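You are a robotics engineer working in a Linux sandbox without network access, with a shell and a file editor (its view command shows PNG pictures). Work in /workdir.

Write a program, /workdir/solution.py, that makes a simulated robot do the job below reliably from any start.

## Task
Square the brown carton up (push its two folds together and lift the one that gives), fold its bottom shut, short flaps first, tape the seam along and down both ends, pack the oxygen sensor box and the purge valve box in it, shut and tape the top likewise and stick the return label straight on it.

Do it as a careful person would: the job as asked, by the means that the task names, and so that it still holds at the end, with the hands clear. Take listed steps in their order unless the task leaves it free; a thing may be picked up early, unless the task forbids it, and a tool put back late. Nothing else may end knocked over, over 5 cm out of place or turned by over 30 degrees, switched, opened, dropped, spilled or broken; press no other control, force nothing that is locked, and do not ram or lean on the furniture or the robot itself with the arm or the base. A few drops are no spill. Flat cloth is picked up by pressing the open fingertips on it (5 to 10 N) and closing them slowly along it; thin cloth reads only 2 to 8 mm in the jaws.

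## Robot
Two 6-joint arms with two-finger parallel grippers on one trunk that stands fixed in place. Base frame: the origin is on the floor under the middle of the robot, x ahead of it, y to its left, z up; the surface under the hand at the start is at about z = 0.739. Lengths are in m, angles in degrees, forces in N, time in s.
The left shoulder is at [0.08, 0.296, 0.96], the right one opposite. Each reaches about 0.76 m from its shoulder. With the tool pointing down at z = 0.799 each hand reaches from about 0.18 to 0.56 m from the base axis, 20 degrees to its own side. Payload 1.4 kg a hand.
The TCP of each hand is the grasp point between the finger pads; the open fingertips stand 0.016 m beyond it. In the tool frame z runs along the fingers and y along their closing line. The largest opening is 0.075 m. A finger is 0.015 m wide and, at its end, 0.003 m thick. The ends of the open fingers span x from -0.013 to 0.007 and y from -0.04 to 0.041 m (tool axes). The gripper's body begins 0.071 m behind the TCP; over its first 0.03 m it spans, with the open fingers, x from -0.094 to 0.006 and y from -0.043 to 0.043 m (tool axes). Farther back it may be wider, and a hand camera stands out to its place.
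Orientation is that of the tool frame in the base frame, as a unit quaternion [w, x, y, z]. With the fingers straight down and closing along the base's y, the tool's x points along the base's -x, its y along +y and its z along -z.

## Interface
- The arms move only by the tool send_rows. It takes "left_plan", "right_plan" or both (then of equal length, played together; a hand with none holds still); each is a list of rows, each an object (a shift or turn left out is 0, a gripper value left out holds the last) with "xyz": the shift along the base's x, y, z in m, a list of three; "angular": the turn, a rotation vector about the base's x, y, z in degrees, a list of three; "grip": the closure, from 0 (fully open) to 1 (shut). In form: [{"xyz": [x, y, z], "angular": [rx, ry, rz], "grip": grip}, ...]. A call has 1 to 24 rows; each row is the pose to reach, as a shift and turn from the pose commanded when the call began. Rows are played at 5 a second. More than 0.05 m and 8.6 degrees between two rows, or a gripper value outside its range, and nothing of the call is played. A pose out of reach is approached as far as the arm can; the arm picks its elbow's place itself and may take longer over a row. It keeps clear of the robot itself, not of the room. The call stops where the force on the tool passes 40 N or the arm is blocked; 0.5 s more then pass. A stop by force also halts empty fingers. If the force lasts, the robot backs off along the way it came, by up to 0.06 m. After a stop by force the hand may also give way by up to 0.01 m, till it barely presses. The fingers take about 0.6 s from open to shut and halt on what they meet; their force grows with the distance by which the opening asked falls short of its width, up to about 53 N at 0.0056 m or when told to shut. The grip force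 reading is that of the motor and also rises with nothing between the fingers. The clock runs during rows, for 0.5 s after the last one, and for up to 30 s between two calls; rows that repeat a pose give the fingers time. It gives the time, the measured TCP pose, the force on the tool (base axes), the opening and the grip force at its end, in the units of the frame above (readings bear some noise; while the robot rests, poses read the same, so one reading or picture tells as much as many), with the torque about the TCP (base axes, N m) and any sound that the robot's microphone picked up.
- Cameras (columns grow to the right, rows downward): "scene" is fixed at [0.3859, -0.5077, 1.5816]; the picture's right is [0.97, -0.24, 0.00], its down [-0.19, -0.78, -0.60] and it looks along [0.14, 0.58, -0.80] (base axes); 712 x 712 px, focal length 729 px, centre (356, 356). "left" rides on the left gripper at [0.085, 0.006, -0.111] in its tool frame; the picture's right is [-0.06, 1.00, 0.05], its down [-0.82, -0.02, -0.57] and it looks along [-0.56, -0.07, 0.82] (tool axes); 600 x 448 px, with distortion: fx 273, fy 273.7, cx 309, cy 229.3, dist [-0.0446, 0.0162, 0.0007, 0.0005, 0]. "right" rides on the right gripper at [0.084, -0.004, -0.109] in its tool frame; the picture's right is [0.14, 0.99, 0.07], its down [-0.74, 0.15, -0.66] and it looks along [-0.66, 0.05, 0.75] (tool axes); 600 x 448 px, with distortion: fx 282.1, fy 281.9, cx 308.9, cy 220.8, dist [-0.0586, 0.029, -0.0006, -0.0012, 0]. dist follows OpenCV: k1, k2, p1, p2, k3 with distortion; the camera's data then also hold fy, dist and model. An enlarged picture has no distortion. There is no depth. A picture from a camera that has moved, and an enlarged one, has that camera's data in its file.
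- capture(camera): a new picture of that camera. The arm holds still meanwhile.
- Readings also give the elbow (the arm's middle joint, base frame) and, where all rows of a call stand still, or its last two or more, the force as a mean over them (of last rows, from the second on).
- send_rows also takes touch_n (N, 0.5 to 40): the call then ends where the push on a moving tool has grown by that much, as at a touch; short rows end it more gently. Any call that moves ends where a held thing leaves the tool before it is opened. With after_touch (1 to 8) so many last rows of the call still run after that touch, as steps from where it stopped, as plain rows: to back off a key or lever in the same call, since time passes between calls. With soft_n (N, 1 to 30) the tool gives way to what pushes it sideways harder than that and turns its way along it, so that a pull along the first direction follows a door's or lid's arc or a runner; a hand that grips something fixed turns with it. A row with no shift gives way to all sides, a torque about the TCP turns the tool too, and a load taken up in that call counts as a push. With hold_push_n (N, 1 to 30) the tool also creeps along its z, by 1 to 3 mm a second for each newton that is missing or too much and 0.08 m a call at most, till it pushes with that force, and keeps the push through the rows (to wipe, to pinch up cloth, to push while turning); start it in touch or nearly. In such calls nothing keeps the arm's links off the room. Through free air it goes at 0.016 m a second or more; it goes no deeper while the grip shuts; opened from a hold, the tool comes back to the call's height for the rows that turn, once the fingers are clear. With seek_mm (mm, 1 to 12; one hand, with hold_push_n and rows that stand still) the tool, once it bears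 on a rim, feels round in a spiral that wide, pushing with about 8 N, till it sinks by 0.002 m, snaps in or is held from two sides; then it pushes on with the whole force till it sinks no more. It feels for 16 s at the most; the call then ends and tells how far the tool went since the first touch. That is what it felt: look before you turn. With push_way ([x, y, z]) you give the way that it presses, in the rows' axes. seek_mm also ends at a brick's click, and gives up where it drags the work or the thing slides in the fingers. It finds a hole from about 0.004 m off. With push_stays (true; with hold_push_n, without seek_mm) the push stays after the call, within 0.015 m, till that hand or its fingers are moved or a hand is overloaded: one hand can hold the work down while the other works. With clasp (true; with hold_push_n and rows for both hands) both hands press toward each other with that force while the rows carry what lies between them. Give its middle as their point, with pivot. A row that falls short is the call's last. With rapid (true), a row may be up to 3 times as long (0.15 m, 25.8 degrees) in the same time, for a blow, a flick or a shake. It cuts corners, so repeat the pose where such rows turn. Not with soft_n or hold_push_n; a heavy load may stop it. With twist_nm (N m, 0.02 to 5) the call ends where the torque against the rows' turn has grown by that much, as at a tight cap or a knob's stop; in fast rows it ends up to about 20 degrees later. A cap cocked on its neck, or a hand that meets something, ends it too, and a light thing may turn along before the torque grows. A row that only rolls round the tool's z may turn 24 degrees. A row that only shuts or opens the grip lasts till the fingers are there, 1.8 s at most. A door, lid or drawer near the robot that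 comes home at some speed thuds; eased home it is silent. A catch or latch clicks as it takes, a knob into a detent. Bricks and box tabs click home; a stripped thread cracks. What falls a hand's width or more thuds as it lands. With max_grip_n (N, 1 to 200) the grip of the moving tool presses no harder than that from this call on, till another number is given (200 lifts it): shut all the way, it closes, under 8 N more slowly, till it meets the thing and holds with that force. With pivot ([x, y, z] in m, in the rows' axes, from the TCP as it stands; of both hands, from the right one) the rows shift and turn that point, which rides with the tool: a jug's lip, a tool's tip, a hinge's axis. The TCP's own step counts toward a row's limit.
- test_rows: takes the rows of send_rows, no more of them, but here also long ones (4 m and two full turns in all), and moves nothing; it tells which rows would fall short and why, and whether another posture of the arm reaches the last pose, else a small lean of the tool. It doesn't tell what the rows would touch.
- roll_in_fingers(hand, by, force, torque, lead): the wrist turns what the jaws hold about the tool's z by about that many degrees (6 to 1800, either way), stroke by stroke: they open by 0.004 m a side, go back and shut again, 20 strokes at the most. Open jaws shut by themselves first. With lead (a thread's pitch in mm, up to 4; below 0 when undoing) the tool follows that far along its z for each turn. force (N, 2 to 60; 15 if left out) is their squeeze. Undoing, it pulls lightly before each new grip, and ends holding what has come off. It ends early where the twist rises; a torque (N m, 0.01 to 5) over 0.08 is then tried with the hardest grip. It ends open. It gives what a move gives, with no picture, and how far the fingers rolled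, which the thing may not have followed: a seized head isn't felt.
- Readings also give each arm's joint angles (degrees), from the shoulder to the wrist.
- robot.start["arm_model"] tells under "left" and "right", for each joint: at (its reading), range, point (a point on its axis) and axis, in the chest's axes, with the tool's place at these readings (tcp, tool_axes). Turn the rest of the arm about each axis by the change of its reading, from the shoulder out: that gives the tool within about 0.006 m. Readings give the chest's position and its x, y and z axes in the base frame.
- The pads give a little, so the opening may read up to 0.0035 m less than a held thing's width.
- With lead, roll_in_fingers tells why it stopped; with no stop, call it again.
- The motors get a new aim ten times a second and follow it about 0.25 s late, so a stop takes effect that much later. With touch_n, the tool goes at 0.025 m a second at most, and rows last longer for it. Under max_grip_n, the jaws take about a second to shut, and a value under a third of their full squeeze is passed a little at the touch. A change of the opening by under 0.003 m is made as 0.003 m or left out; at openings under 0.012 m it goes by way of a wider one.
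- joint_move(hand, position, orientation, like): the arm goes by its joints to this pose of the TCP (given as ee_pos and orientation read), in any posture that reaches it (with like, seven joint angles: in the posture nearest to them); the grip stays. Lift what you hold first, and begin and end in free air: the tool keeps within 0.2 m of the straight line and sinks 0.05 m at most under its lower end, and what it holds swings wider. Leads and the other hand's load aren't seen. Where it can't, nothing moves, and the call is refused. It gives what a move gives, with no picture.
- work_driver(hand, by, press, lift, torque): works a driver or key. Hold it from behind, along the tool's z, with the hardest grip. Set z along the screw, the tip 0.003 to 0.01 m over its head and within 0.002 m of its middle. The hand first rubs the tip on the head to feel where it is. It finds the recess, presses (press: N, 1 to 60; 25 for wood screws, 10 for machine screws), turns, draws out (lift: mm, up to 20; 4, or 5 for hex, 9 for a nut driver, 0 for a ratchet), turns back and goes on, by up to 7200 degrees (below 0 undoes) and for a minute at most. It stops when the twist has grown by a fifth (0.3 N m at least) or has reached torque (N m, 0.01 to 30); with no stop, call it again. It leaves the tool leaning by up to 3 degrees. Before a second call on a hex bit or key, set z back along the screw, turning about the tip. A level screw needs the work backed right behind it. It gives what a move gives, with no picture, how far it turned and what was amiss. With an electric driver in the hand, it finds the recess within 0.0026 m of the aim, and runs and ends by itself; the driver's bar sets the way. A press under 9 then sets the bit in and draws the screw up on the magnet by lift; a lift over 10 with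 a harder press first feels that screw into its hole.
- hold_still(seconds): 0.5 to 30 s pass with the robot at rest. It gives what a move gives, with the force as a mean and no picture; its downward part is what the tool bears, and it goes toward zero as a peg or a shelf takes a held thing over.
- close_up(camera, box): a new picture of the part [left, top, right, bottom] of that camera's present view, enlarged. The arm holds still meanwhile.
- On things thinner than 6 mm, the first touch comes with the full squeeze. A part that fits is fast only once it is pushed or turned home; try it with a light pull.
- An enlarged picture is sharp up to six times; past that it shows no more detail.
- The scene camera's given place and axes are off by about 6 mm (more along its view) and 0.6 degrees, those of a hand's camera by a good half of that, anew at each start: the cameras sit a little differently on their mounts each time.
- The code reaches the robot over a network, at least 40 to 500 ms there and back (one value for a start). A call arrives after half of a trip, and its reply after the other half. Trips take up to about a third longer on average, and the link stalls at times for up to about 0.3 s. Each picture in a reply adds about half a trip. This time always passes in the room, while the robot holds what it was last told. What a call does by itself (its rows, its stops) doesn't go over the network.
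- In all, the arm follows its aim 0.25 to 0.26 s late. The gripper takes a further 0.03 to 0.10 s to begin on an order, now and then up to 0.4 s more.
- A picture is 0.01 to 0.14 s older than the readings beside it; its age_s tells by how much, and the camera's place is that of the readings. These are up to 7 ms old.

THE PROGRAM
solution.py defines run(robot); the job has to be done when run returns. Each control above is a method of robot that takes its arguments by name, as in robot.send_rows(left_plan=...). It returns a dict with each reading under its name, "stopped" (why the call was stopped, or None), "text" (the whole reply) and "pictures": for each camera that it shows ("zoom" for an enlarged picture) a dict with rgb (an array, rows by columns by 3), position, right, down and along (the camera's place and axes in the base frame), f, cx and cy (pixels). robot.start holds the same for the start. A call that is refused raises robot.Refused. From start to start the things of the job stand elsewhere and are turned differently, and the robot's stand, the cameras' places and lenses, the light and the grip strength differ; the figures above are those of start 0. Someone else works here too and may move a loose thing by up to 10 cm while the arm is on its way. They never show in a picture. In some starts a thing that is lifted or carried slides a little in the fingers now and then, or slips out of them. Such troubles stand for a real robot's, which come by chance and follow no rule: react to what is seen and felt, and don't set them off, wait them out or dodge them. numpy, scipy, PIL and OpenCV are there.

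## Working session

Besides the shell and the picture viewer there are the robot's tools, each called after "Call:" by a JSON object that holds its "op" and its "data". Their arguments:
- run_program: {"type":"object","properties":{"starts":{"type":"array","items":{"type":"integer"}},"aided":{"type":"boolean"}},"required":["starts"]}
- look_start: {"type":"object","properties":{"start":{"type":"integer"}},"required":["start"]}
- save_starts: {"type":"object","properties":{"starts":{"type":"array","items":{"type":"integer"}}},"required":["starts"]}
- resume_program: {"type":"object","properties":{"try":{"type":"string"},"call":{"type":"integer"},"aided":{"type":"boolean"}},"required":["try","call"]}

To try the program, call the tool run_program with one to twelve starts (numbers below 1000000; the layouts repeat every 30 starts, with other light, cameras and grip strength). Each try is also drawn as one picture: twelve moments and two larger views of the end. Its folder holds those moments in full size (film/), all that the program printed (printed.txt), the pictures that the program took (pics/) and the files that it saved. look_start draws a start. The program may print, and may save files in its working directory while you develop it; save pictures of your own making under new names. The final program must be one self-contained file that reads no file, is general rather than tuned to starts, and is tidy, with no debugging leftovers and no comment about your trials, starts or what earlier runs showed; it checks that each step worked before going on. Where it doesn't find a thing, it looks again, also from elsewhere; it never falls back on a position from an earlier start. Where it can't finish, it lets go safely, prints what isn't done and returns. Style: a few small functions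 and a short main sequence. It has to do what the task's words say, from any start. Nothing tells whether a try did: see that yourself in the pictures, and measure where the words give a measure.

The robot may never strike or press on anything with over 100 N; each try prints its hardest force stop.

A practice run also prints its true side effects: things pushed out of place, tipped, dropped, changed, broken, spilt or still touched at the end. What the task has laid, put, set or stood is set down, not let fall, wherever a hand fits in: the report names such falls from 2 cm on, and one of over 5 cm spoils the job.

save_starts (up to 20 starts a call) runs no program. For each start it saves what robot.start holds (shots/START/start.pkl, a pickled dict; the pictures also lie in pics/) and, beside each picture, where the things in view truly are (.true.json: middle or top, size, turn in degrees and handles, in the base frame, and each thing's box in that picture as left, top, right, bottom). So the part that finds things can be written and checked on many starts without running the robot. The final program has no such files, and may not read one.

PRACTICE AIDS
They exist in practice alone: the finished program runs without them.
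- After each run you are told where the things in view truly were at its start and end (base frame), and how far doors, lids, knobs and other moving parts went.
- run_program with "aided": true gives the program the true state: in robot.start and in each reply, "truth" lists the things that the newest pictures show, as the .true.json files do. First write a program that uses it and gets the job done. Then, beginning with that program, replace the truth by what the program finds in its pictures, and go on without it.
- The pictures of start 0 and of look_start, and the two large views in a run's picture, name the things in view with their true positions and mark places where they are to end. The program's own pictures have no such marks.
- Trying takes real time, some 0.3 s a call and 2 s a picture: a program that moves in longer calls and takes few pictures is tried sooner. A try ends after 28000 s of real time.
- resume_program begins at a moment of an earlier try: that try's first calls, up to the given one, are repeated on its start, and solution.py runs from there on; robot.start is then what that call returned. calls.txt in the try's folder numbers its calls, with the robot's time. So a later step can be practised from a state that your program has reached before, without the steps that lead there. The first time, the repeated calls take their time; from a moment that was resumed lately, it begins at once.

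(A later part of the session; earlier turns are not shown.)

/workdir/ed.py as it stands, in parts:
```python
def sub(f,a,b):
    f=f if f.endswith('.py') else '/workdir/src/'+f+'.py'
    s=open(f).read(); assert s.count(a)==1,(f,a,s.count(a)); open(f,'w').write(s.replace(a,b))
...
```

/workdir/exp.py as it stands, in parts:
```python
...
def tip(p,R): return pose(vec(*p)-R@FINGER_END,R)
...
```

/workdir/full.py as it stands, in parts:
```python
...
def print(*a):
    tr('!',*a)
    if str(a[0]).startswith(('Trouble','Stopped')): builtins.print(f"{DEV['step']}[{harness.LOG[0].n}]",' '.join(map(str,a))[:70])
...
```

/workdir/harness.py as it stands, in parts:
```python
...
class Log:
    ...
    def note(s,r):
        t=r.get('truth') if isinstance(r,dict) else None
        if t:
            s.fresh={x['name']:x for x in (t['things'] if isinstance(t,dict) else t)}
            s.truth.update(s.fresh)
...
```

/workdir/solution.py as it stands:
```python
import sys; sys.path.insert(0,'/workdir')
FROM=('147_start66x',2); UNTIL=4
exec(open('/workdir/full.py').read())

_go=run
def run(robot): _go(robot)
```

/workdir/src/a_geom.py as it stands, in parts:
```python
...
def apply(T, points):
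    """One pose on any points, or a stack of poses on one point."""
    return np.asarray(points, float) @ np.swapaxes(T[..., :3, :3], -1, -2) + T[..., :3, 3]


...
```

```bash
cd /workdir && cat go.sh tr.sh build.sh ed.py; grep "note unhook" runs/147_*/trace.txt
```

```text
#!/bin/bash
# go.sh UNTIL [run step]
F=None; [ -n "$2" ] && F="('$2',$3)" && python3 -c "import pickle;print('call',pickle.load(open('/workdir/runs/$2/step_$3.pkl','rb'))[0])"
printf "import sys; sys.path.insert(0,'/workdir')\nFROM=$F; UNTIL=$1\nexec(open('/workdir/full.py').read())\n$4\n_go=run\ndef run(robot): _go(robot)\n" > /workdir/solution.py
#!/bin/bash
# tr.sh run [from to]: events of a run, or its calls from..to
f=$(ls -d /workdir/runs/$1*/ | tail -1)trace.txt; [ -d /workdir/runs/$1 ] && f=/workdir/runs/$1/trace.txt
if [ -z "$2" ]; then grep -v '\] \. \|Done:' $f | cut -c1-150; else awk -F'[][]' -v a=$2 -v b=$3 '$2>=a && $2<=b' $f | sed -E 's/^[0-9]+\[([0-9]+)\] (\. )?/\1 /; s/<[a-z_]+:/</' | cut -c1-170; fi
#!/bin/bash
cd /workdir && python3 -c "
import glob
open('solution.py','w').write(''.join(open(f).read() for f in sorted(glob.glob('src/*.py'))))" && python3 -c "import solution" && wc -l solution.py
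def sub(f,a,b):
    f=f if f.endswith('.py') else '/workdir/src/'+f+'.py'
    s=open(f).read(); assert s.count(a)==1,(f,a,s.count(a)); open(f,'w').write(s.replace(a,b))
def put(f,name,new):
    """replaces a top-level function or class, or a method (name with 4 blanks before it)"""
    import re
    f='/workdir/src/'+f+'.py'; s=open(f).read(); ind=name[:len(name)-len(name.lstrip())]
    m=re.search(r'^%s(def|class) %s\b.*?(?=\n\n+ {0,%d}[^\s]|\Z)'%(ind,name.strip(),len(ind)),s,re.S|re.M); assert m,name
    open(f,'w').write((s[:m.start()]+new.strip('\n')+s[m.end():]).rstrip('\n')+'\n')
runs/147_start62/trace.txt:6[287] note unhook left 152.7440758293839
runs/147_start62/trace.txt:6[287] note unhook right 158.7440758293839
runs/147_start62/trace.txt:6[303] note unhook left 151.5177304964539
runs/147_start62/trace.txt:6[303] note unhook right 158.5177304964539
runs/147_start67/trace.txt:6[295] note unhook left 151.7087912087912
runs/147_start67/trace.txt:6[295] note unhook right 159.7087912087912
runs/147_start67/trace.txt:6[311] note unhook left 153.7530864197531
runs/147_start67/trace.txt:6[311] note unhook right 154.7530864197531
runs/147_start68/trace.txt:6[280] note unhook left 153.6122448979592
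runs/147_start68/trace.txt:6[280] note unhook right 157.6122448979592
runs/147_start68/trace.txt:6[297] note unhook left 154.57843137254903
runs/147_start68/trace.txt:6[297] note unhook right 154.57843137254903
runs/147_start72/trace.txt:6[275] note unhook left 155.79757085020242
runs/147_start72/trace.txt:6[275] note unhook right 156.79757085020242
runs/147_start72/trace.txt:6[291] note unhook left 154.75912408759123
runs/147_start72/trace.txt:6[291] note unhook right 155.75912408759123
runs/147_start75/trace.txt:6[278] note unhook left 152.76442307692307
runs/147_start75/trace.txt:6[278] note unhook right 158.76442307692307
runs/147_start75/trace.txt:6[294] note unhook left 151.67592592592592
runs/147_start75/trace.txt:6[294] note unhook right 155.67592592592592
runs/147_start76/trace.txt:6[277] note unhook left 154.80172413793105
runs/147_start76/trace.txt:6[277] note unhook right 155.80172413793105
runs/147_start76/trace.txt:6[293] note unhook left 155.77586206896552
runs/147_start76/trace.txt:6[293] note unhook right 155.77586206896552
runs/147_start78/trace.txt:6[433] note unhook left 154.73517786561266
runs/147_start78/trace.txt:6[433] note unhook right 158.73517786561266
runs/147_start78/trace.txt:6[449] note unhook left 152.75423728813558
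runs/147_start78/trace.txt:6[449] note unhook right 155.75423728813558
runs/147_start79/trace.txt:6[365] note unhook left 153.75336322869956
runs/147_start79/trace.txt:6[365] note unhook right 156.75336322869956
runs/147_start79/trace.txt:6[381] note unhook left 157.792
runs/147_start79/trace.txt:6[381] note unhook right 153.792
```

```bash
cd /workdir && grep -n 'note(' src/*.py; cat src/b_arm.py
```

```text
src/b_arm.py:114:        self.note(reply)
src/b_arm.py:124:    def note(self, reply):
src/b_arm.py:193:                arm.note(self.reply)
src/h_turn.py:20:        note("unhook", hand, abs(apply(inv(seen.frame), arms[hand].tip())[0]) * 1000 // 1 + share)


# ---------------------------------------------------------------- kinematics

SIDE = {"left": 1.0, "right": -1.0}
OTHER = {"left": "right", "right": "left"}
SHOULDER_AHEAD, UPPER_ARM, FOREARM, WRIST_LINK = 0.02, 0.264, vec(0.245, 0, 0.06), 0.074
WRIST_TO_TCP = vec(0.044, 0, 0.1663)
FINGER_END = vec(0, 0, 0.016)
TOOL_AT_ZERO = np.column_stack([-Z, Y, X])
JOINT_AXES = (Z, Y, Y, Y, -Z, X)
JOINT_LOW, JOINT_HIGH = vec(-148, -88, 2, -88, -88, -118), vec(173, 118, 175, 88, 88, 118)
LINK_MASSES = ((1, 1.4, (0, 0, 0.13)), (2, 1.0, (0.12, 0, 0.05)), (3, 0.45, (0.06, 0, 0.03)),
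               (4, 0.4, (0.03, 0, 0)), (6, 0.65, (-0.03, 0, -0.09)))
JOINT_STIFFNESS = np.radians(vec(78, 78, 78, 10.5, 10.5, 10.5))


def arm_foot(hand):
    return vec(0.06, 0.3 * SIDE[hand], 0.96)


def link_frames(hand, q):
    """Frames at the six joints and at the TCP; q is counted alike on both arms."""
    frames = [pose(arm_foot(hand))]
    shifts = (0 * X, SHOULDER_AHEAD * X, UPPER_ARM * Z, FOREARM, WRIST_LINK * X, 0 * X)
    for shift, axis, angle in zip(shifts, JOINT_AXES, np.moveaxis(q - vec(0, 0, 90, 0, 0, 0), -1, 0)):
        frames.append(frames[-1] @ pose(shift, rot(axis, angle)))
    return frames[1:] + [frames[-1] @ pose(TOOL_AT_ZERO @ WRIST_TO_TCP, TOOL_AT_ZERO)]


def tool_pose(hand, q):
    return link_frames(hand, q)[-1]


def solve_joints(hand, T):
    """Joint angles for a tool pose, and the degrees left to the nearest limit (below 0: out of reach)."""
    wrist = apply(T, -WRIST_TO_TCP) - arm_foot(hand)
    yaw = heading(wrist)
    R = rot(Z, -yaw) @ T[..., :3, :3] @ TOOL_AT_ZERO.T
    pitch = wrap(angle_of(-R[..., 2, 0], R[..., 0, 0]) - 60) + 60
    swing = -np.degrees(np.arcsin(np.clip(R[..., 1, 0], -1, 1)))
    roll = angle_of(-R[..., 1, 2], R[..., 1, 1])
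    out = length(wrist[..., :2]) - SHOULDER_AHEAD - WRIST_LINK * cosd(pitch)
    up = wrist[..., 2] + WRIST_LINK * sind(pitch)
    span, fore = np.hypot(out, up), length(FOREARM)
    bend = np.degrees(np.arccos(np.clip((span ** 2 - UPPER_ARM ** 2 - fore ** 2) / (2 * UPPER_ARM * fore), -1, 1)))
    lean = angle_of(out, up) - angle_of(fore * sind(bend), UPPER_ARM + fore * cosd(bend))
    elbow = bend + angle_of(FOREARM[2], FOREARM[0])
    q = vec(yaw, lean, elbow, pitch + 90 - lean - elbow, swing, roll)
    return q, np.minimum(np.minimum(q - JOINT_LOW, JOINT_HIGH - q).min(-1), (UPPER_ARM + fore - 0.002 - span) * 500)


def within_reach(hand, T):
    """The pose itself, or the nearest one that keeps the joints off their limits."""
    q, spare = solve_joints(hand, T)
    if spare >= 1:
        return T
    low, high = np.maximum(JOINT_LOW + 1.5, vec(-180, -180, 29, -180, -180, -180)), JOINT_HIGH - 1.5

    def miss(joints):
        return difference(tool_pose(hand, joints), T) * vec(1000, 1000, 1000, 0.5, 0.5, 0.5)

    return tool_pose(hand, least_squares(miss, np.clip(q, low + 1, high - 1), bounds=(low, high), xtol=1e-4).x)


def joint_torques(frames, point, force, link=5):
    """What a force at a point of a link does to the joints before it."""
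    axes = np.array([F[:3, :3] @ axis for F, axis in zip(frames, JOINT_AXES)])
    levers = point - np.array([F[:3, 3] for F in frames[:6]])
    return np.sum(np.cross(levers, force) * axes, axis=1) * (np.arange(6) <= link)


def weight_torques(frames):
    return sum(joint_torques(frames, apply(frames[link], at), -9.81 * mass * Z, link) for link, mass, at in LINK_MASSES)


def joint_give(load, way):
    """Degrees by which the links lie off their motors: they sag under load and have some play."""
    return (vec(0.04, 0.045, 0.01, 0.2, 0.25, 0.6) * load + vec(0, 0, 0, 0.08, 0.15, 0.03) * np.tanh(load / 0.05)
            - vec(0.18, 0.04, 0, 0, 0.04, 0.03) * way)


def joint_lag(load, way):
    """Degrees by which friction keeps the motors behind their aim."""
    return way * (vec(0.25, 0.23, 0.48, 0.18, 0.44, 0.4) + vec(0, 0.055, 0, 0.22, 0, 0) * abs(load)) \
        - vec(0, 0.018, 0.008, 0, 0, 0) * load


def read_pose(reply, hand):
    w, x, y, z = reply[hand + "_orientation"]
    return pose(reply[hand + "_ee_pos"], Rotation.from_quat([x, y, z, w]).as_matrix())


def camera_pose(picture):
    axes = np.column_stack([picture[axis] for axis in ("right", "down", "along")])
    return pose(picture["position"], Rotation.from_matrix(axes).as_matrix())


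# -------------------------------------------------------------------- motion

def too_long(step):
    return length(step[:3]) > 0.0495 or length(step[3:]) > 8.55


class Arm:
    """What is known of one arm: its errors, where it is meant to be and what it was told."""

    def __init__(self, hand, reply):
        self.hand, self.zero, self.eye, self.stand = hand, np.zeros(6), np.eye(4), np.eye(4)
        self.way, self.push = np.zeros(6), np.zeros(3)
        self.told = self.goal = read_pose(reply, hand)
        self.mount, self.cast, self.unsure = np.eye(4), np.zeros(3, np.float32), False
        self.carry()
        self.note(reply)

    def carry(self, weight=0.0, middle=FINGER_END, end=FINGER_END, balls=()):
        """Tells what the hand holds, in the tool's frame: its weight, its working end and its shape."""
        self.weight, self.middle, self.end, self.held = weight, middle, end, balls

    def burden(self, frames):
        return joint_torques(frames, apply(frames[6], self.middle), -self.weight * Z) \
            + joint_torques(frames, apply(frames[6], self.end), -self.push)

    def note(self, reply):
        self.read = read_pose(reply, self.hand)
        self.force, self.width = np.array(reply[self.hand + "_wrist_force"]), reply[self.hand + "_grip_width"]

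    def joints(self):
        """The links' true angles, but for the errors of their zeros."""
        q = solve_joints(self.hand, self.read)[0]
        frames = link_frames(self.hand, q)
        return q + joint_give(weight_torques(frames) + self.burden(frames), self.way)

    def at(self):
        return self.stand @ tool_pose(self.hand, self.joints() + self.zero)

    def as_read(self, T):
        return tool_pose(self.hand, solve_joints(self.hand, inv(self.stand) @ T)[0] - self.zero)

    def trunk(self):
        return [(self.stand @ T, half) for T, half in TRUNK]

    def tip(self):
        return apply(self.at(), self.end)

    def lag(self):
        return apply(self.goal, self.end) - self.tip()

    def give(self, force):
        """How far the working end yields to a force."""
        frames = link_frames(self.hand, self.joints())
        levers = np.array([joint_torques(frames, apply(frames[6], self.end), axis) for axis in (X, Y, Z)])
        return levers @ np.radians(force @ levers / JOINT_STIFFNESS)

    def order_for(self, T, push):
        """The pose to ask for, so that the hand truly gets to T and pushes with that force there."""
        q, before = (solve_joints(self.hand, within_reach(self.hand, inv(self.stand) @ place))[0]
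                     for place in (T, self.goal))
        frames = link_frames(self.hand, q)
        self.way = np.clip(self.way + (q - before) / 0.12, -1, 1)
        self.goal, self.push = T, push
        burden = self.burden(frames)
        load = weight_torques(frames) + burden
        motors = q - self.zero - joint_give(load, self.way) + joint_lag(load, self.way) - burden / JOINT_STIFFNESS
        return within_reach(self.hand, tool_pose(self.hand, motors))


class Arms(dict):
    """Moves the hands through true poses in the base frame."""

    def __init__(self, robot):
        super().__init__({hand: Arm(hand, robot.start) for hand in HANDS})
        self.robot = robot

    def play(self, waiting, grips, options):
        """Sends rows of ordered poses, in as many calls as it takes."""
        hands = list(waiting[0])
        while waiting:
            origin = {hand: self[hand].told for hand in hands}
            plans, last = {hand: [] for hand in hands}, {hand: np.zeros(6) for hand in hands}
            while waiting and all(len(plans[hand]) < 24 and length(last[hand][3:]) < 160 for hand in hands):
                row = {hand: difference(T, origin[hand]) for hand, T in waiting[0].items()}
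                if any(too_long(row[hand] - last[hand]) for hand in hands):
                    waiting.insert(0, {hand: blend(self[hand].told, T, 0.5) for hand, T in waiting[0].items()})
                    continue
                for hand, T in waiting.pop(0).items():
                    self[hand].told, last[hand] = T, row[hand]
                    closure = {"grip": float(grips[hand])} if grips and hand in grips else {}
                    plans[hand].append({"xyz": row[hand][:3].tolist(), "angular": row[hand][3:].tolist(), **closure})
            self.reply = self.robot.send_rows(**{hand + "_plan": rows for hand, rows in plans.items()}, **options)
            before = {hand: arm.read for hand, arm in self.items()}
            for arm in self.values():
                arm.note(self.reply)
            stopped = self.reply["stopped"] or ("out of reach" if "out of reach" in self.reply["text"] else None)
            if stopped:
                for hand in HANDS if self.reply["stopped"] else hands:
                    arm = self[hand]
                    arm.told, arm.push = arm.read if hand in hands else before[hand], np.zeros(3)
                    arm.goal, arm.unsure = arm.at(), True
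                raise (Slipped if "left the tool" in stopped else Stopped)(stopped.split(";")[0])

    def move(self, speed=0.15, spin=38.0, grips=None, push=None, left=None, right=None, **options):
        """Moves one hand or both through poses, in straight lines and in step with each other."""
        goals = {hand: [goal] if isinstance(goal, np.ndarray) else list(goal)
                 for hand, goal in zip(HANDS, (left, right)) if goal is not None}
        paths = {hand: [self[hand].goal] for hand in goals}
        for k in range(max(len(goal) for goal in goals.values())):
            legs = {hand: (paths[hand][-1], goal[min(k, len(goal) - 1)]) for hand, goal in goals.items()}
            gaps = [difference(B, A) for A, B in legs.values()]
            seconds = max(max(length(gap[:3]) / speed, length(gap[3:]) / spin) for gap in gaps)
            steps = max(1, int(np.ceil(5 * seconds - 1e-6)))
            for hand, (A, B) in legs.items():
                paths[hand] += [blend(A, B, (i + 1) / steps) for i in range(steps)]
        orders = {}
        for hand, path in paths.items():
            forces = np.linspace(self[hand].push, (push or {}).get(hand, np.zeros(3)), len(path))
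            orders[hand] = [self[hand].order_for(T, force) for T, force in zip(path[1:], forces[1:])]
        self.play([dict(zip(orders, row)) for row in zip(*orders.values())], grips, options)

    def settle(self, hand):
        """In free air: takes out the offset that a stop may have left between the orders and the arm."""
        arm = self[hand]
        miss = difference(arm.at(), arm.goal)
        if arm.unsure:
            arm.unsure = False
            arm.told = pose(arm.told[:3, 3] + miss[:3], from_turn(miss[3:]) @ arm.told[:3, :3])
            self.move(**{hand: [arm.goal] * 2})

    def swing(self, grips=None, **goals):
        """Goes to poses through free air, turning all joints evenly."""
        ends = {hand: [solve_joints(hand, T)[0] for T in (self[hand].goal, goal)] for hand, goal in goals.items()}
        steps = max(2, int(max(np.abs(b - a).max() for a, b in ends.values()) / 20) + 1)
        self.move(0.22, 40, grips, **{
            hand: [tool_pose(hand, a + (b - a) * i / steps) for i in range(1, steps)] + [goals[hand]]
            for hand, (a, b) in ends.items()})

    def press(self, **forces):
        self.move(push=forces, **{hand: [self[hand].goal] * 3 for hand in forces})

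    def grip(self, hand, closure, **options):
        self.play([{hand: self[hand].told}], {hand: closure}, options)
        return self[hand].width
```

```bash
cd /workdir && ./tr.sh 147_start79 215 240; echo; ./tr.sh 147_start78 210 222
```

```text
216 roll:184<191 off -1 -3 0, 0 0 0 op 89 fl 90 92 90 96 | -4 3 -8 F -1 0 23 ; 0 0 0 F 2 -1 -7 gun off -1 -1 -7, -80 tilt 88 
217 roll:184<192 off -1 -3 0, 0 0 0 op 89 fl 90 92 90 96 | -4 3 -8 F -1 1 23 ; 4 -1 3 F 4 -1 -3 gun off -1 0 -7, -81 tilt 89 
218 roll:184<192 off -1 -3 0, 0 0 0 op 89 fl 90 92 90 96 | -4 3 -8 F -1 0 22 ; 4 -1 3 F 6 -7 -3 gun off -1 0 -6, -81 tilt 89 rip
219 roll:184<193 off -2 -3 0, 0 0 0 op 89 fl 90 92 90 96 | -4 3 -8 F -1 0 21 ; 0 0 -1 F 5 -4 -6 gun off -2 2 -5, -80 tilt 88 rip
220 roll:184<199 off -1 -3 0, 0 0 0 op 89 fl 90 92 90 96 | -4 3 -8 F 0 0 21 ; -1 0 2 F -3 0 -7 gun off -2 3 -5, -80 tilt 88 
221 roll:184<200 off -1 -3 0, 0 0 0 op 89 fl 90 92 90 96 | -4 3 -8 F 0 0 20 ; 1 3 5 F 4 -1 -2 gun off -1 1 -8, 85 tilt 89 
222 roll:184<201 off -1 -3 0, 0 0 0 op 89 fl 90 93 90 96 | -4 3 -8 F 0 0 20 ; -7 1 -5 F 3 0 4 gun off -1 1 -7, 85 tilt 87 rip
223 roll:184<201 off -1 -3 0, 0 0 0 op 89 fl 90 93 90 96 | -4 3 -8 F 0 1 21 ; -1 -2 -4 F 2 0 5 gun off -2 2 -7, 80 tilt 88 rip
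223 cost hold_beside_seam [ -0.09   0.07  13.65 -59.77 -52.13] 1.92
224 hold_beside_seam:168<206 off -1 -3 0, 0 0 0 op 89 fl 90 93 90 96 | 0 2 -2 F -1 1 -1 ; -1 -2 -3 F 3 -1 4 gun off -2 2 -7, 80 tilt 88 
225 hold_beside_seam:169<206 off -1 -3 0, 0 0 0 op 89 fl 90 93 90 96 | -2 2 0 F 0 -1 -1 ; -1 -2 -3 F 1 -1 4 gun off -2 2 -8, 80 tilt 88 
226 go:144<170 off -1 -3 0, 0 0 0 op 89 fl 90 93 90 96 | 0 0 0 F 1 -2 -2 ; -1 -1 -3 F 2 -1 4 gun off -2 2 -7, 80 tilt 88 
227 hold_beside_seam:171<206 off -1 -3 0, 0 0 0 op 89 fl 90 93 90 96 | 0 1 1 F 0 0 2 ; -1 -1 -3 F 2 0 4 gun off -2 2 -7, 80 tilt 88 
228 hold_beside_seam:172<206 off -2 -3 0, 0 0 0 op 89 fl 90 93 90 96 | -4 1 -7 F 0 0 22 ; -1 -2 -4 F 2 0 3 gun off -2 2 -7, 80 tilt 88 
229 roll:184<208 off -2 -3 0, 0 0 0 op 89 fl 90 93 90 96 | -5 1 -7 F -1 0 22 ; -1 -3 -4 F 2 0 5 gun off -3 2 -8, 80 tilt 88 rip
230 roll:184<208 off -2 -3 0, 0 0 0 op 89 fl 90 93 90 96 | -4 1 -7 F -1 0 23 ; -2 -3 -5 F 2 0 4 gun off -3 2 -7, 78 tilt 87 rip
231 roll:184<208 off -2 -3 0, 0 0 0 op 89 fl 90 93 90 96 | -4 1 -7 F -2 1 22 ; -1 -5 -5 F 0 -3 2 gun off -3 2 -7, 74 tilt 87 rip, rip
232 roll:184<209 off -2 -3 0, 0 0 0 op 89 fl 90 93 90 96 | -5 1 -7 F 0 1 23 ; -1 -2 -3 F -2 -3 -7 gun off -3 1 -7, 74 tilt 88 
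233 roll:184<210 off -2 -3 0, 0 0 0 op 89 fl 90 93 90 96 | -5 1 -7 F 0 0 22 ; -1 1 2 F 0 0 -2 gun off -1 5 -6, 36 tilt 89 
234 roll:184<211 off 3 -3 0, 0 0 2 op 89 fl 90 93 90 96 | -4 1 -7 F -2 1 23 ; 6 -26 18 F -2 3 -2 gun off -2 5 -5, 30 tilt 88 rip
235 roll:184<212 off 3 -3 0, 0 0 2 op 89 fl 90 93 90 96 | -4 1 -7 F -1 0 21 ; 17 -66 54 F -1 0 5 gun off 2 7 -6, 21 tilt 88 snap
236 roll:184<213 off 3 -3 0, 0 0 2 op 89 fl 90 93 90 96 | -4 1 -7 F -2 0 22 ; 34 -38 52 F 0 -1 2 gun off -1 8 -7, 50 tilt 93 rip
237 roll:184<214 off 3 -3 0, 0 0 2 op 89 fl 90 93 90 96 | -4 1 -7 F 0 0 23 ; 2 3 8 F 0 -1 -4 gun off -3 4 -6, 50 tilt 89 
238 withdraw:153<215 off 3 -3 0, 0 0 2 op 89 fl 90 93 90 96 | -1 -1 0 F 0 0 2 ; 1 3 8 F -1 -2 -3 gun off -3 4 -6, 50 tilt 89 
239 withdraw:154<215 off 3 -3 0, 0 0 2 op 89 fl 90 93 90 96 | -1 1 1 F 1 0 -1 ; 1 3 8 F 0 -2 -4 gun off -3 4 -6, 50 tilt 89 
240 go:144<155 off 3 -3 0, 0 0 2 op 89 fl 90 93 90 96 | 0 0 0 F -1 0 -3 ; 1 3 8 F 0 -2 -4 gun off -3 4 -6, 50 tilt 89 

210 go:144<189 off 0 -3 0, 0 0 0 op 88 fl 90 93 90 96 | -5 1 -7 F 0 -1 23 ; 3 1 4 F -1 0 -5 gun off -4 2 3, -81 tilt 90 
212 roll:184<191 off 0 -3 0, 0 0 0 op 88 fl 90 93 90 96 | -5 1 -7 F 0 1 22 ; 5 1 4 F 3 -1 -3 gun off -3 0 -5, -81 tilt 90 
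213 roll:184<192 off 0 -3 0, 0 0 0 op 88 fl 90 93 90 96 | -5 1 -7 F 0 -1 23 ; 4 -1 4 F 2 -1 -4 gun off -3 0 -5, -81 tilt 90 
214 roll:184<192 off 0 -3 0, 0 0 0 op 88 fl 90 93 90 96 | -5 1 -7 F -1 0 22 ; 3 -1 3 F 6 -7 -3 gun off -3 0 -5, -81 tilt 90 rip
215 roll:184<193 off 0 -3 0, 0 0 0 op 88 fl 90 93 90 96 | -5 1 -7 F 1 -1 20 ; -42 39 16 F 3 -1 -3 gun off -3 -2 -5, -72 tilt 88 rip
216 roll:184<199 off 42 -57 0, 0 0 0 op 88 fl 90 93 90 96 | -5 1 -7 F 0 0 23 ; -13 17 14 F -1 0 -4 gun off -3 -2 -7, -78 tilt 90 
217 roll:184<200 off 42 -57 0, 0 0 0 op 88 fl 90 93 90 96 | -5 1 -7 F 0 0 23 ; -2 3 1 F 2 0 -4 gun off -3 3 -6, 86 tilt 89 
218 roll:184<201 off 42 -57 0, 0 0 0 op 88 fl 90 93 90 96 | -5 1 -7 F 1 -1 22 ; -10 1 -7 F 1 0 3 gun off -3 3 -5, 85 tilt 87 snap, rip
219 roll:184<201 off 42 -57 0, 0 0 0 op 88 fl 90 93 90 96 | -5 1 -7 F -1 0 21 ; 20 -38 -5 F 7 -5 3 gun off -2 5 -6, 76 tilt 88 
219 cost hold_beside_seam [ -0.09   0.07  16.38 -54.72 -41.85] 3.12
220 ! [220] left hand out of reach, approached as far as the arm can row 3 (row 3: the arm would meet the other arm; short by 0.027 m and 5.0 degrees)
220 hold_beside_seam:168<206 off 42 -57 0, 0 0 0 op 88 fl 90 93 90 96 | -6 3 -10 F 4 -4 13 ; 19 -37 -5 F 4 -4 3 gun off -2 5 -6, 76 tilt 88 
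220 ! Trouble: out of reach
221 let_go:35 off 42 -57 0, 0 0 0 op 88 fl 90 93 90 96 | 0 0 0 F 4 -4 13 ; 1 -1 0 F -1 0 -4 gun off -2 5 -6, 76 tilt 88 
222 let_go:43 off 42 -57 0, 0 0 0 op 88 fl 90 93 90 96 | 0 0 0 F 4 -3 13 ; 0 -1 0 F 0 0 -5 gun off -2 6 -6, 76 tilt 88 
```

```bash
cd /workdir && python3 - <<'E'
from ed import *
s=open('src/h_turn.py').read()
print(s[:1600])
E
cat full.py; cat lg.py; ls runs | tail -30; ls runs/147_start79 | head -30
```

```text
# -------------------------------------------------------- turning the carton

SCOOP = 18.0


def slickness(T, push):
    """0 where the shut fingers press that way with the rubber edge of one pad."""
    along, across, straight = (push @ T[:, :3, :3]).T
    return (along / 0.55) ** 4 + np.maximum(0, 1 - abs(across) / 0.3) ** 2 + (1 - straight)


def unhook(bench):
    """Where the lying carton has followed a fingertip that is caught in its wall, the other hand holds it back."""
    arms, views = bench.arms, [View(bench.arms, hand) for hand in HANDS]
    guesses = [bench.carton.moved(bench.carton.frame @ pose(gap * X)) for gap in (0, -0.03, 0.03)]
    share, seen = match_carton(views, best_of([match_carton(views, guess) for guess in guesses])[1])
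    for hand, helper in OTHER.items():
        note("unhook", hand, abs(apply(inv(seen.frame), arms[hand].tip())[0]) * 1000 // 1 + share)
        if share > 0.4 and abs(apply(inv(seen.frame), arms[hand].tip())[0]) < LONG / 2 + 0.012:
            bench.carton, top = seen, seen.frame[:3, 3] + (SHORT / 2 + BOARD) * Z
            (hold,) = plan_stroke(helper, [top], [(bench.blocks(), bench.balls(hand))], lambda T, _: slickness(T, -Z))
            bench.go(helper, shifted(hold, 0.03 * Z))
            arms.move(0.05, **{helper: hold})
            arms.press(**{helper: -14 * Z})
            pulled = shifted(arms[hand].goal, -0.03 * SIDE[hand] * seen.frame[:3, 0])
            arms.move(0.05, **{hand: [pulled @ turned(Z, twist) for twist in (0, 25, -25, 0)]})
            bench.withdraw(helper)


def lead_carton(bench, pin, *legs):
    """
# development wrapper for whole runs; exec'd by solution.py after FROM, UNTIL are set
import harness,dev,time,pickle,traceback,builtins,glob,shutil
harness.load(globals()); _NAMES=NAMES; exec(open('/workdir/exp.py').read()); TRUE=NAMES; NAMES=_NAMES
TRACE=open('trace.txt','a'); DEV['step']=0
def tr(*a): builtins.print(f"{DEV['step']}[{harness.LOG[0].n}]",*a,file=TRACE,flush=True)
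def print(*a):
    tr('!',*a)
    if str(a[0]).startswith(('Trouble','Stopped')): builtins.print(f"{DEV['step']}[{harness.LOG[0].n}]",' '.join(map(str,a))[:70])
harness.print=lambda *a:tr('!',*a)
exec(open('/workdir/costs.py').read())
def ints(a): return ' '.join('%d'%x for x in np.round(a))
def carton_state(guess=False):
    R=DEV['R']
    try:
        e=DEV['B'].carton; t=canon(Carton(*harness.true_carton(R,globals(),None)),e); d=difference(t.frame,e.frame)
        return f"off {ints(d[:3]*1000)}, {ints(d[3:])} op {t.opening:.0f} fl {ints(t.flaps[:4])}"+(f" / {e.opening:.0f} fl {ints(e.flaps[:4])}" if guess else '')
    except Exception as x: return f"at {ints(1000*e.frame[:3,3])} {heading(e.frame[:3,0]):.0f} op {e.opening:.0f} fl {ints(e.flaps)}" if guess else ''
def thing_off(k,frame):
    R=DEV['R']; t=R.truth and R.fresh.get(TRUE[k])
    if not t: return ''
    d=inv(frame)@R.mem['W']@pose(t['centre'],rot(Z,t['yaw']+90*(k=='label'))); return f"{k} off {ints(1000*d[:3,3])}, {wrap(heading(d[:3,0]),180):.0f} tilt {t['tilt']}"
def caller():
    f=sys._getframe(); out=[]
    while f:
        n=f.f_code.co_filename
        if '/src/' in n and not n.endswith('b_arm.py') and f.f_code.co_name not in('<lambda>','<listcomp>','attempt','run'): out.append(f'{f.f_code.co_name}:{f.f_lineno}')
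        f=f.f_back
    return '<'.join(out[:2])
def each_call(name,r):
    if 'B' not in DEV or name in('capture','close_up'): return
    B=DEV['B']; A=B.arms
    tr('.',caller(),carton_state(),'|',' ; '.join(ints(1000*(a.tip()-apply(a.goal,a.end)))+' F '+ints(a.force) for h in HANDS for a in [noted(A[h],r)]),
       *[thing_off(k,noted(A[h],r).at()@inv(g)) for h,(k,g) in B.loads.items()],r.get('heard',''))
def noted(a,r): b=Arm.__new__(Arm); b.__dict__.update(a.__dict__); b.note(r); return b
def after(cls,name,then):
    f=getattr(cls,name)
    def g(*a,**k): r=f(*a,**k); then(r,*a); return r
    setattr(cls,name,g)
def begun(r,B,*a):
    R=DEV['R']; DEV['B']=B; dev.saveviews(sys._getframe(2).f_locals['views'],R.truth)
    if R.truth:
        c=R.truth['brown carton']; R.mem['C']=C=B.carton.front(); R.mem['W']=C@inv(pose([*c['centre'][:2],c['foot_top_z'][0]],rot(Z,harness.true_yaw(R))))
        tr('calibrated',(1000*(C[:3,3]-[*c['centre'][:2],c['foot_top_z'][0]])).round(),turn_of(R.mem['W'][:3,:3]).round(1))
after(Bench,'__init__',begun)
after(Bench,'find',lambda r,B,k,*a:tr('found',k,'%.2f'%DEV['share'],thing_off(k,B.things[k][0])))
after(Bench,'see_carton',lambda r,B,*a:tr('seen %.2f'%DEV['share'],carton_state(True)))
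after(View,'__init__',lambda r,s,*a:'B' in DEV and pickle.dump(({k:x for k,x in s.__dict__.items() if k not in('tones','maps')},plain(DEV['B']),DEV['R'].truth and DEV['R'].fresh),open(f"view_{DEV['R'].n}.pkl",'wb')))
def shares(f):
    def g(*a,**k):
        r=f(*a,**k); n=DEV['R'].n,f,isinstance(a[1],str) and a[1]; DEV['share']=max(r[0],DEV['share']) if DEV.get('at')==n else r[0]; DEV['at']=n; return r
    return g
match_thing,match_carton=shares(match_thing),shares(match_carton)
def peek(*names):
    def f(r,A,*a):
        c=caller()
        if c.startswith(names): DEV['R'].capture(camera='scene'); tr('peek',c,carton_state(),*[ints(1000*-A[h].lag())+' F '+ints(A[h].force)+' ;' for h in HANDS])
    after(type(DEV['B'].arms),'play',f)
def plain(B): return {k:(v.__dict__ if k in('carton','spots') else v) for k,v in B.__dict__.items() if k!='arms'}
def revive(d,A):
    B=Bench.__new__(Bench); B.__dict__.update(d); B.arms=A; B.carton=Carton(**d['carton']); B.spots=Spots.__new__(Spots); B.spots.__dict__.update(d.get('spots',{})); return B
_run,_attempt=run,attempt
def attempt(B,step):
    k=DEV['step']=DEV.get('next',FROM[1] if FROM else 0); DEV['next']=k+1
    pickle.dump((DEV['R'].n,plain(B),{h:a.__dict__ for h,a in B.arms.items()}),open(f'step_{k}.pkl','wb')); tr('STEP',ALL[k][0])
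    _attempt(B,step)
    pickle.dump((DEV['R'].n,plain(B),{h:a.__dict__ for h,a in B.arms.items()}),open(f'step_{k+1}.pkl','wb'))
ALL=STEPS; STEPS=ALL[FROM[1] if FROM else 0:UNTIL]
def run(robot):
    global survey,Arms
    t0=time.time(); shutil.copytree('/workdir/src','src',dirs_exist_ok=True)
    if FROM:
        n,d,arms=pickle.load(open(f'/workdir/runs/{FROM[0]}/step_{FROM[1]}.pkl','rb')); R,A=harness.begin(robot,globals(),FROM[0],n)
        for h in A: A[h].__dict__.update(arms[h]); A[h].note(R.start)
        B=DEV['B']=revive(d,A); survey=lambda arms:B
    else: R,A=harness.begin(robot,globals())
    DEV['R']=R; Arms=lambda robot:A; R.hook=each_call
    try:
        if FROM and 'prepare' in globals(): prepare(B)
        _run(R)
    except Exception: tr('!',traceback.format_exc()); builtins.print(traceback.format_exc()[-300:])
    builtins.print('calls',R.n,'%.0f s real'%(time.time()-t0))
def note(*a): tr('note',*a)
import sys
exec(open('/workdir/off.py').read())
run=sys.argv[1]; run=int(run) if run.isdigit() else run
a,b=int(sys.argv[2]),int(sys.argv[3])
for l in harness.readlog(run):
    r=l['reply']
    if a<=l['n']<=b and 'left_ee_pos' in r:
        tips=[]
        for h in HANDS:
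            arm=Arm.__new__(Arm); arm.__dict__.update(l['arms'][h]); arm.note(r); p=apply(arm.at(),arm.end); tips.append((p,((p-apply(arm.goal,arm.end))*1000).round().astype(int),arm.force.round().astype(int),round(arm.width,3)))
        print(l['n'],l['name'][:4],r.get('t'),*tips[0],'|',*tips[1],'d %.3f'%length(tips[0][0]-tips[1][0]),[ (k,v) for k,v in r.items() if not k.startswith(('left','right','chest','t','pic','stop'))] or '')
137_start41
137_start44
137_start47
137_start60
138_start61
138_start63
138_start64
138_start65
138_start69
138_start70
138_start71
138_start73
139_start63
140_start63
141_start63
142_start63
143_start63
144_start61
145_start61
146_start61
147_start62
147_start66
147_start67
147_start68
147_start72
147_start75
147_start76
147_start78
147_start79
148_start66
calls.txt
film
film.png
log.pkl
pics
printed.txt
solution.py
src
step_0.pkl
step_1.pkl
step_10.pkl
step_11.pkl
step_12.pkl
step_13.pkl
step_2.pkl
step_3.pkl
step_4.pkl
step_5.pkl
step_6.pkl
step_7.pkl
step_8.pkl
step_9.pkl
trace.txt
view_115.pkl
view_116.pkl
view_131.pkl
view_132.pkl
view_158.pkl
view_159.pkl
view_172.pkl
```

```bash
cd /workdir && python3 - <<'E'
from ed import *
sub('h_turn','''        note("unhook", hand, abs(apply(inv(seen.frame), arms[hand].tip())[0]) * 1000 // 1 + share)\n''','')
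E
cat off.py; sed -n 1,200p harness.py | head -120
```

```text
import sys,types; sys.path.insert(0,'/workdir')
import harness,dev; harness.load(globals()); exec(open('/workdir/exp.py').read())
def note(*a): pass
def fake(carton,things={}):
    arms={h:types.SimpleNamespace(hand=h,goal=tool_pose(h,vec(40*SIDE[h],-20,100,60,0,0)),width=0.0,held=()) for h in HANDS}
    return Bench(arms,0.74,carton.at_height(0.74),dict(things))
def lying(x,y,a,t=0,flaps=np.zeros(8),opening=90): return Carton(pose((x,y,0.9),rot(Z,a)@rot(X,t)),opening,flaps).at_height(0.74)
def layout(s):
    T=dev.truth(s); c=T.get('brown carton')
    if not c: return None
    things={k:(pose((*t['centre'][:2],0.74+t['size'][2]/2),rot(Z,t['yaw'])),np.array(t['size'])/2) for k,n in dict(blue='oxygen sensor box',green='purge valve box',feeder='label feeder',gun='red tape gun').items() for t in [T.get(n)] if t}
    return c['centre'][0],c['centre'][1],c['yaw'],things
class FakeRobot:
    """plays rows without physics"""
    def __init__(s,start): s.start=start; s.r=dict(start); s.n=0; s.T={h:read_pose(start,h) for h in HANDS}; harness.LOG[0]=s
    def send_rows(s,**k):
        s.n+=1
        for h in HANDS:
            if h+'_plan' in k:
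                a=s.A[h]; T=inv(a.stand)@a.goal; q=solve_joints(h,T)[0]; f=link_frames(h,q); T=tool_pose(h,q-a.zero-joint_give(weight_torques(f)+a.burden(f),a.way))
                s.r[h+'_ee_pos']=T[:3,3]; s.r[h+'_orientation']=np.roll(Rotation.from_matrix(T[:3,:3]).as_quat(),1)
                if 'grip' in k[h+'_plan'][-1]: s.r[h+'_grip_width']=max(0.002,0.075*(1-k[h+'_plan'][-1]['grip']))
        return dict(s.r,stopped=None,text='',heard='rip')
    def hold_still(s,**k): s.n+=1; return dict(s.r)
def dry(run,n):
    L=[l for l in harness.readlog(run) if l['n']<=n]; st=[l['reply'] for l in L if 'left_ee_pos' in l['reply']][-1]
    R=FakeRobot(st); A=R.A=Arms(R)
    for h in A: A[h].__dict__.update(L[-1]['arms'][h]); A[h].note(st)
    R.mem=L[-1]['mem']; R.truth={}
    for l in L: harness.Log.note(R,l['reply'])
    W=R.mem['W']; things={k:(W@pose(t['centre'],rot(Z,t['yaw'])),np.array(t['size'])/2) for k,n in dict(blue='oxygen sensor box',green='purge valve box',feeder='label feeder',label='return label',gun='red tape gun').items() for t in [R.truth.get(n)] if t}
    return R,A,Bench(A,R.mem['C'][2,3],Carton(*harness.true_carton(R,globals(),None)),things)
def note(what,hand,value,least=0.0):
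    if not what.startswith('bend'): print(f'  {what} {hand} {value:.2f}')
def cached(s):
    vs,T,C,W,raw=pickle.load(open(f'/workdir/cache/{s}.pkl','rb')); out=[]
    for d in vs:
        v=View.__new__(View); v.__dict__.update(d); out.append(v); v.maps={}; v.tones=np.log(cv2.GaussianBlur(v.rgb,(0,0),0.7).astype(np.float32)+60)
    true={k:(W@pose(t['centre'],rot(Z,t['yaw'])),np.array(t['size'])/2) for k,n in dict(NAMES,leaflet='leaflet').items() for t in [T.get(n) or dev.truth(s).get(n)] if t}
    return out,true,C,raw
CACHED=(0,1,2,3,4,5,7,8,9,10,11,14,15,16,18)
_cached=cached
def cached(s,balance=True):
    vs,true,C,raw=_cached(s)
    for v in vs: v.cast=np.zeros(3,np.float32)
    if balance: balance_colours({h:types.SimpleNamespace() for h in HANDS},vs,C)
    return vs,true,C,raw
def revived(run,k):
    n,d,arms=pickle.load(open(f'/workdir/runs/{run}/step_{k}.pkl','rb'))
    L=[l for l in harness.readlog(run) if l['n']<=n]; st=[l['reply'] for l in L if 'left_ee_pos' in l['reply']][-1]
    R=FakeRobot(st); A=R.A=Arms(R)
    for h in A: A[h].__dict__.update(arms[h]); A[h].note(st)
    B=Bench.__new__(Bench); B.__dict__.update(d); B.arms=A; B.carton=Carton(**d['carton']); B.spots=Spots.__new__(Spots); B.spots.__dict__.update(d['spots']); return B
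import warnings; warnings.filterwarnings("ignore")
"""development harness: logs calls, lets experiments resume."""
import os,sys,glob,pickle,time,json,numpy as np
np.set_printoptions(precision=3,suppress=True,linewidth=160)
def load(g):
    for f in sorted(glob.glob('/workdir/src/*.py')): exec(compile(open(f).read(),f,'exec'),g)
    wr=g['within_reach']
    def within_reach(hand,T):
        U=wr(hand,T)
        if U is not T:
            d=np.linalg.norm(U[:3,3]-T[:3,3]); a=np.linalg.norm(g['turn_of'](U[:3,:3]@T[:3,:3].T))
            if (d>0.003 or a>8) and g.get('_last')!=(hand,LOG[0].n): g['_last']=(hand,LOG[0].n); (g['OUT'].append if 'OUT' in g else print)(f'clamp {hand[0]} {d*1000:.0f}mm {a:.0f}deg')
        return U
    g['within_reach']=within_reach
LOG=[None]
class Log:
    def __init__(s,robot,n0=0):
        s.r=robot; s.start=robot.start; s.Refused=robot.Refused; s.n=n0; s.f=open('log.pkl','ab'); s.truth={}; s.t0=time.time()
        s.note(robot.start); s.hook=None; s.mem={}; s.A=None; LOG[0]=s
    def note(s,r):
        t=r.get('truth') if isinstance(r,dict) else None
        if t:
            s.fresh={x['name']:x for x in (t['things'] if isinstance(t,dict) else t)}
            s.truth.update(s.fresh)
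    def __getattr__(s,name):
        fn=getattr(s.r,name)
        def call(**k):
            t=time.time(); r=fn(**k); s.n+=1; s.note(r)
            pickle.dump(dict(n=s.n,arms={h:dict(a.__dict__) for h,a in s.A.items()} if s.A else None,mem=s.mem,name=name,args=k,dt=time.time()-t,reply={a:b for a,b in r.items() if a!='pictures'},pics=list(r.get('pictures',{}))),s.f); s.f.flush()
            if r.get('stopped'): print(f'[{s.n}] STOPPED',r['stopped'][:150])
            for key in r:
                if 'reach' in key or 'clear' in key: print(f'[{s.n}]',key,r[key])
            if s.hook: s.hook(name,r)
            return r
        return call
def readlog(run):
    d=run if str(run).startswith('/') else '/workdir/runs/'+run if isinstance(run,str) else glob.glob(f'/workdir/runs/{int(run):03d}_*')[0]
    out=[]
    with open(d+'/log.pkl','rb') as f:
        while True:
            try: out.append(pickle.load(f))
            except EOFError: return out
def state(R,tag='',cam='scene'):
    if cam: R.capture(camera=cam)
    T=R.fresh; c=T.get('brown carton',{})
    w=[(180-T['brown carton back wall']['now']) if 'back' in n else T[n]['now'] for n in T if n.endswith('wall')]
    f=lambda e:' '.join(f"{n[0].upper()}{T['brown carton %s %s flap'%(n,e)]['now']:.0f}" if 'brown carton %s %s flap'%(n,e) in T else n[0]+'?' for n in ('left','right','front','back'))
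    print(f'[{R.n}] {tag}: c',c.get('centre'),'yaw',c.get('yaw'),'tilt',c.get('tilt'),'wall',w[:1],'bot',f('bottom'),'top',f('top'))
def save(R,**k): pickle.dump(k,open(f'state_{R.n}.pkl','wb'))
def restore(run,n):
    return pickle.load(open(glob.glob(f'/workdir/runs/{int(run):03d}_*')[0]+f'/state_{n}.pkl','rb'))

def begin(robot,g,run=None,n=0):
    R=Log(robot,n)
    if run:
        L=[l for l in readlog(run) if l['n']<=n]
        assert L[-1]['n']==n
        for l in L: R.note(l['reply']); pickle.dump(l,R.f)
        R.note(robot.start)
        if 'left_ee_pos' not in R.start: R.start=[l['reply'] for l in L if 'left_ee_pos' in l['reply']][-1]
    A=g['Arms'](R); R.A=A
    if run:
        for h in A:
            A[h].__dict__.update(L[-1]['arms'][h]); A[h].note(R.start)
        R.mem=L[-1]['mem']
    return R,A
def mark(R,tag):
    R.hold_still(seconds=0.5); print('MARK',tag,R.n)
def calibrated(R,A,g):
    import dev
    views=g['look_around'](A); cal=g['Calibration'](A,views); c=R.truth['brown carton']
    C=cal.level_on(g['pose']([*c['centre'][:2],c['foot_top_z'][0]],g['rot']([0,0,1],c['yaw'])))
    R.mem['C']=C; R.mem['W']=C@g['inv'](g['pose']([*c['centre'][:2],c['foot_top_z'][0]],g['rot']([0,0,1],true_yaw(R))))
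    dev.saveviews(views,R.truth); mark(R,'calibrated'); return C
def true_yaw(R):
    T=R.truth; d=np.subtract(T['brown carton back wall']['pivot'],T['brown carton']['centre']); return np.degrees(np.arctan2(d[1],d[0]))
SIDES=('front','right','back','left')
def true_carton(R,g,cam='scene'):
    """pose (in the program's frame), opening and flaps from the truth"""
    if cam: R.capture(camera=cam)
    T=R.truth; F=R.fresh
    w=[(180-F[n]['now']) if 'back' in n else F[n]['now'] for n in F if n.endswith('wall')]; th=w[0] if w else T['brown carton right wall']['now']
    fl=np.array([T.get(f'brown carton {s} {e} flap',{}).get('now',0) for e in ('bottom','top') for s in SIDES])
    B=g['carton_blocks'](np.eye(4),th,fl); a=[];b=[]
    for k,s in enumerate(SIDES):
        for j,n in enumerate((f'brown carton {s} wall' if k else 'brown carton',f'brown carton {s} bottom flap',f'brown carton {s} top flap')):
            if n in F: a.append(B[3*k+j][0][:3,3]); b.append(F[n]['centre'])
    a,b=np.array(a),np.array(b); Rm=g['Rotation'].align_vectors(b-b.mean(0),a-a.mean(0))[0].as_matrix()
    return R.mem['W']@g['pose'](b.mean(0)-Rm@a.mean(0),Rm),th,fl
def true_blocks(R,g,skip=()):
    W=R.mem['W']; z=R.mem['C'][2,3]; pose,rot,vec=g['pose'],g['rot'],g['vec']
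    B=[(pose((0.75,-0.2,z-0.05)),vec(0.5,1,0.05))]
    for n in ('oxygen sensor box','purge valve box','label feeder','return label','red tape gun'):
        if n in R.truth and n not in skip: t=R.truth[n]; B.append((W@pose(t['centre'],rot([0,0,1],t['yaw'])),np.array(t['size'])/2))
    return B
```

```bash
cd /workdir && for r in runs/147_* runs/138_*; do echo $r; grep -E "roll:18[0-9]<" $r/trace.txt | awk '{split($3,a,"<"); n[NR]=a[2]; l[NR]=$0} END{for(i=1;i<=NR;i++) if (l[i] ~ /gun off.*, (3[0-9]|2[0-9]) tilt/ && l[i-1] ~ /, 7[0-9] tilt/) {s=l[i]; sub(/.*; /,"",s); t=l[i+1]; sub(/.*; /,"",t); u=l[i+2]; sub(/.*; /,"",u); sub(/gun.*tilt [0-9]+/,"",t); sub(/gun.*tilt [0-9]+/,"",u); split(l[i],b," "); print "  ",b[1],s,"|",t,"|",u}}'; done
```

```text
runs/147_start62
   5[251] 0 2 1 F 1 0 -3 gun off 1 -2 -6, 35 tilt 90  | 2 -1 2 F -4 6 -1  rip | 0 -1 3 F -5 4 -2  rip
   10[557] -3 1 -3 F -1 -3 -2 gun off 0 -1 -7, 35 tilt 89  | 0 -2 -2 F -3 3 -3  rip | -2 -2 -2 F -3 5 -2  rip
runs/147_start66
runs/147_start67
   5[257] 0 3 0 F 1 0 -3 gun off 1 0 -5, 35 tilt 89  | 1 -6 0 F -3 5 -1  rip | 2 -3 3 F -4 3 -1  rip
   10[514] -1 1 0 F 0 -3 -2 gun off 0 1 -4, 35 tilt 89  | -1 -1 -1 F -3 3 -4  rip | -1 1 2 F -5 5 -1  rip
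runs/147_start68
   10[556] -1 2 2 F 0 -2 -3 gun off 0 1 -8, 36 tilt 90  | 8 -48 20 F 0 1 -4  rip | 13 -77 55 F 0 1 6  
runs/147_start72
   5[237] 1 2 1 F 2 2 -2 gun off -1 5 -7, 35 tilt 89  | 2 -4 0 F -3 2 -4  rip | 3 -3 1 F -2 4 -2  rip
   10[500] -1 3 -1 F 0 -2 -3 gun off -1 5 -6, 36 tilt 89  | 1 0 0 F -2 4 -5  rip | 1 0 2 F -3 5 -1  rip
runs/147_start75
   5[242] 0 1 2 F 0 0 -2 gun off 1 3 -5, 35 tilt 89  | 1 -5 0 F -3 4 -5  rip | 1 -4 1 F -3 5 -2  rip
   10[514] -1 0 1 F 1 -3 -3 gun off 0 2 -4, 35 tilt 89  | -1 -4 -1 F -5 2 -3  rip | 0 -4 1 F -3 6 -1  rip
runs/147_start76
   5[239] -1 2 2 F -1 0 -2 gun off 0 1 -10, 35 tilt 89  | 0 -3 1 F -2 6 -4  rip | 1 -3 4 F -4 5 -2  rip
   10[531] -1 1 0 F -1 -5 -2 gun off -1 1 -9, 35 tilt 89  | 0 -1 1 F -4 2 -5  rip | 0 -1 2 F -4 5 -2  rip
runs/147_start78
   5[304] 1 2 1 F 1 0 -3 gun off -1 7 -6, 36 tilt 89  | 8 -10 12 F -3 4 -1  rip | 17 -70 52 F 0 1 5  snap
   5[395] 0 1 1 F 0 -1 -3 gun off 0 7 -6, 35 tilt 89  | 4 -1 4 F -3 5 -3  rip | 4 -4 3 F -3 5 -2  rip
   10[649] 0 0 1 F -1 -3 -2 gun off -2 7 -5, 35 tilt 89  | 12 -50 17 F 0 1 -4  rip | 16 -78 52 F 0 1 5  snap
runs/147_start79
   5[233] -1 1 2 F 0 0 -2 gun off -1 5 -6, 36 tilt 89  | 6 -26 18 F -2 3 -2  rip | 17 -66 54 F -1 0 5  snap
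   5[323] -1 1 2 F 0 1 -2 gun off -1 5 -5, 36 tilt 89  | 1 -3 3 F -2 2 -2  rip | 2 -3 3 F -3 4 -2  rip
   10[594] -1 2 2 F 0 -4 -3 gun off 0 4 -7, 36 tilt 86  | 1 -1 2 F -3 4 -4  rip | 1 -2 0 F -3 7 -2  rip
runs/138_start61
   5[361] 0 1 2 F 0 0 -2 gun off 1 3 -3, 35 tilt 89  | 0 -5 1 F -3 4 -3  rip | 0 -8 2 F -3 5 0  rip
   10[609] -1 1 1 F 0 0 -5 gun off 0 3 -4, 35 tilt 89  | 0 -2 0 F -4 5 -4  rip | 0 -2 -1 F -3 5 -3  rip
runs/138_start63
   5[308] -2 2 0 F 0 0 -3 gun off 4 2 -4, 36 tilt 88  | -1 0 -2 F -4 3 -3  rip | -1 -1 -1 F -3 4 -2  rip
runs/138_start64
   5[247] -2 3 1 F 0 0 -2 gun off 3 1 -6, 36 tilt 90  | 1 1 2 F -4 6 -3  rip | 1 0 1 F -4 3 -2  rip
   10[592] -4 6 -1 F -1 -5 -2 gun off 8 0 -5, 36 tilt 91  | -1 5 0 F -4 5 -4  rip | -2 4 -1 F -4 4 -1  rip, snap, rip
runs/138_start65
   5[241] 0 1 1 F 1 -3 -4 gun off -1 3 -7, 35 tilt 89  | 1 -3 1 F -4 7 -2  rip | 1 -3 1 F -4 5 -2  rip
   10[489] 0 2 0 F 0 -3 -2 gun off 0 3 -7, 35 tilt 89  | 1 0 -1 F -3 5 -4  rip | 0 -1 -1 F -4 4 -3  rip
runs/138_start69
   5[267] -1 3 0 F 0 0 -3 gun off 0 1 -5, 36 tilt 89  | 1 1 1 F -3 6 -4  rip | 0 0 2 F -3 4 -1  rip
   10[516] -1 5 0 F 0 -4 -3 gun off 1 1 -3, 36 tilt 90  | 0 3 2 F -3 3 -5  rip | 1 3 1 F -4 6 -3  rip
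runs/138_start70
   5[248] 2 2 0 F 1 -1 -1 gun off 2 1 -7, 36 tilt 89  | 3 -1 0 F -3 7 -2  rip | 4 -1 0 F -3 4 -2  rip
   10[496] -1 0 2 F 1 0 -4 gun off 1 0 -6, 35 tilt 89  | 1 -2 2 F -4 2 -2  rip | 1 -2 1 F -3 4 -1  rip
runs/138_start71
   5[252] -1 1 1 F 0 0 -2 gun off 1 3 -5, 36 tilt 89  | 2 -2 0 F -3 3 -5  rip | 3 -4 2 F -2 6 -3  rip
   10[504] -1 0 0 F 0 -2 -2 gun off -1 3 -6, 36 tilt 89  | 1 -2 0 F -3 3 -3  rip | 2 -1 1 F -3 5 -2  rip
runs/138_start73
   5[225] 0 1 1 F 0 0 -2 gun off 0 4 -7, 35 tilt 89  | 1 -3 0 F -3 4 -3  rip | 2 -3 1 F -3 4 -2  rip
   10[480] 0 1 0 F 0 -3 -4 gun off -1 5 -6, 35 tilt 90  | 1 -1 -1 F -5 4 -3  rip | 1 -1 -1 F -4 6 -3  rip
```

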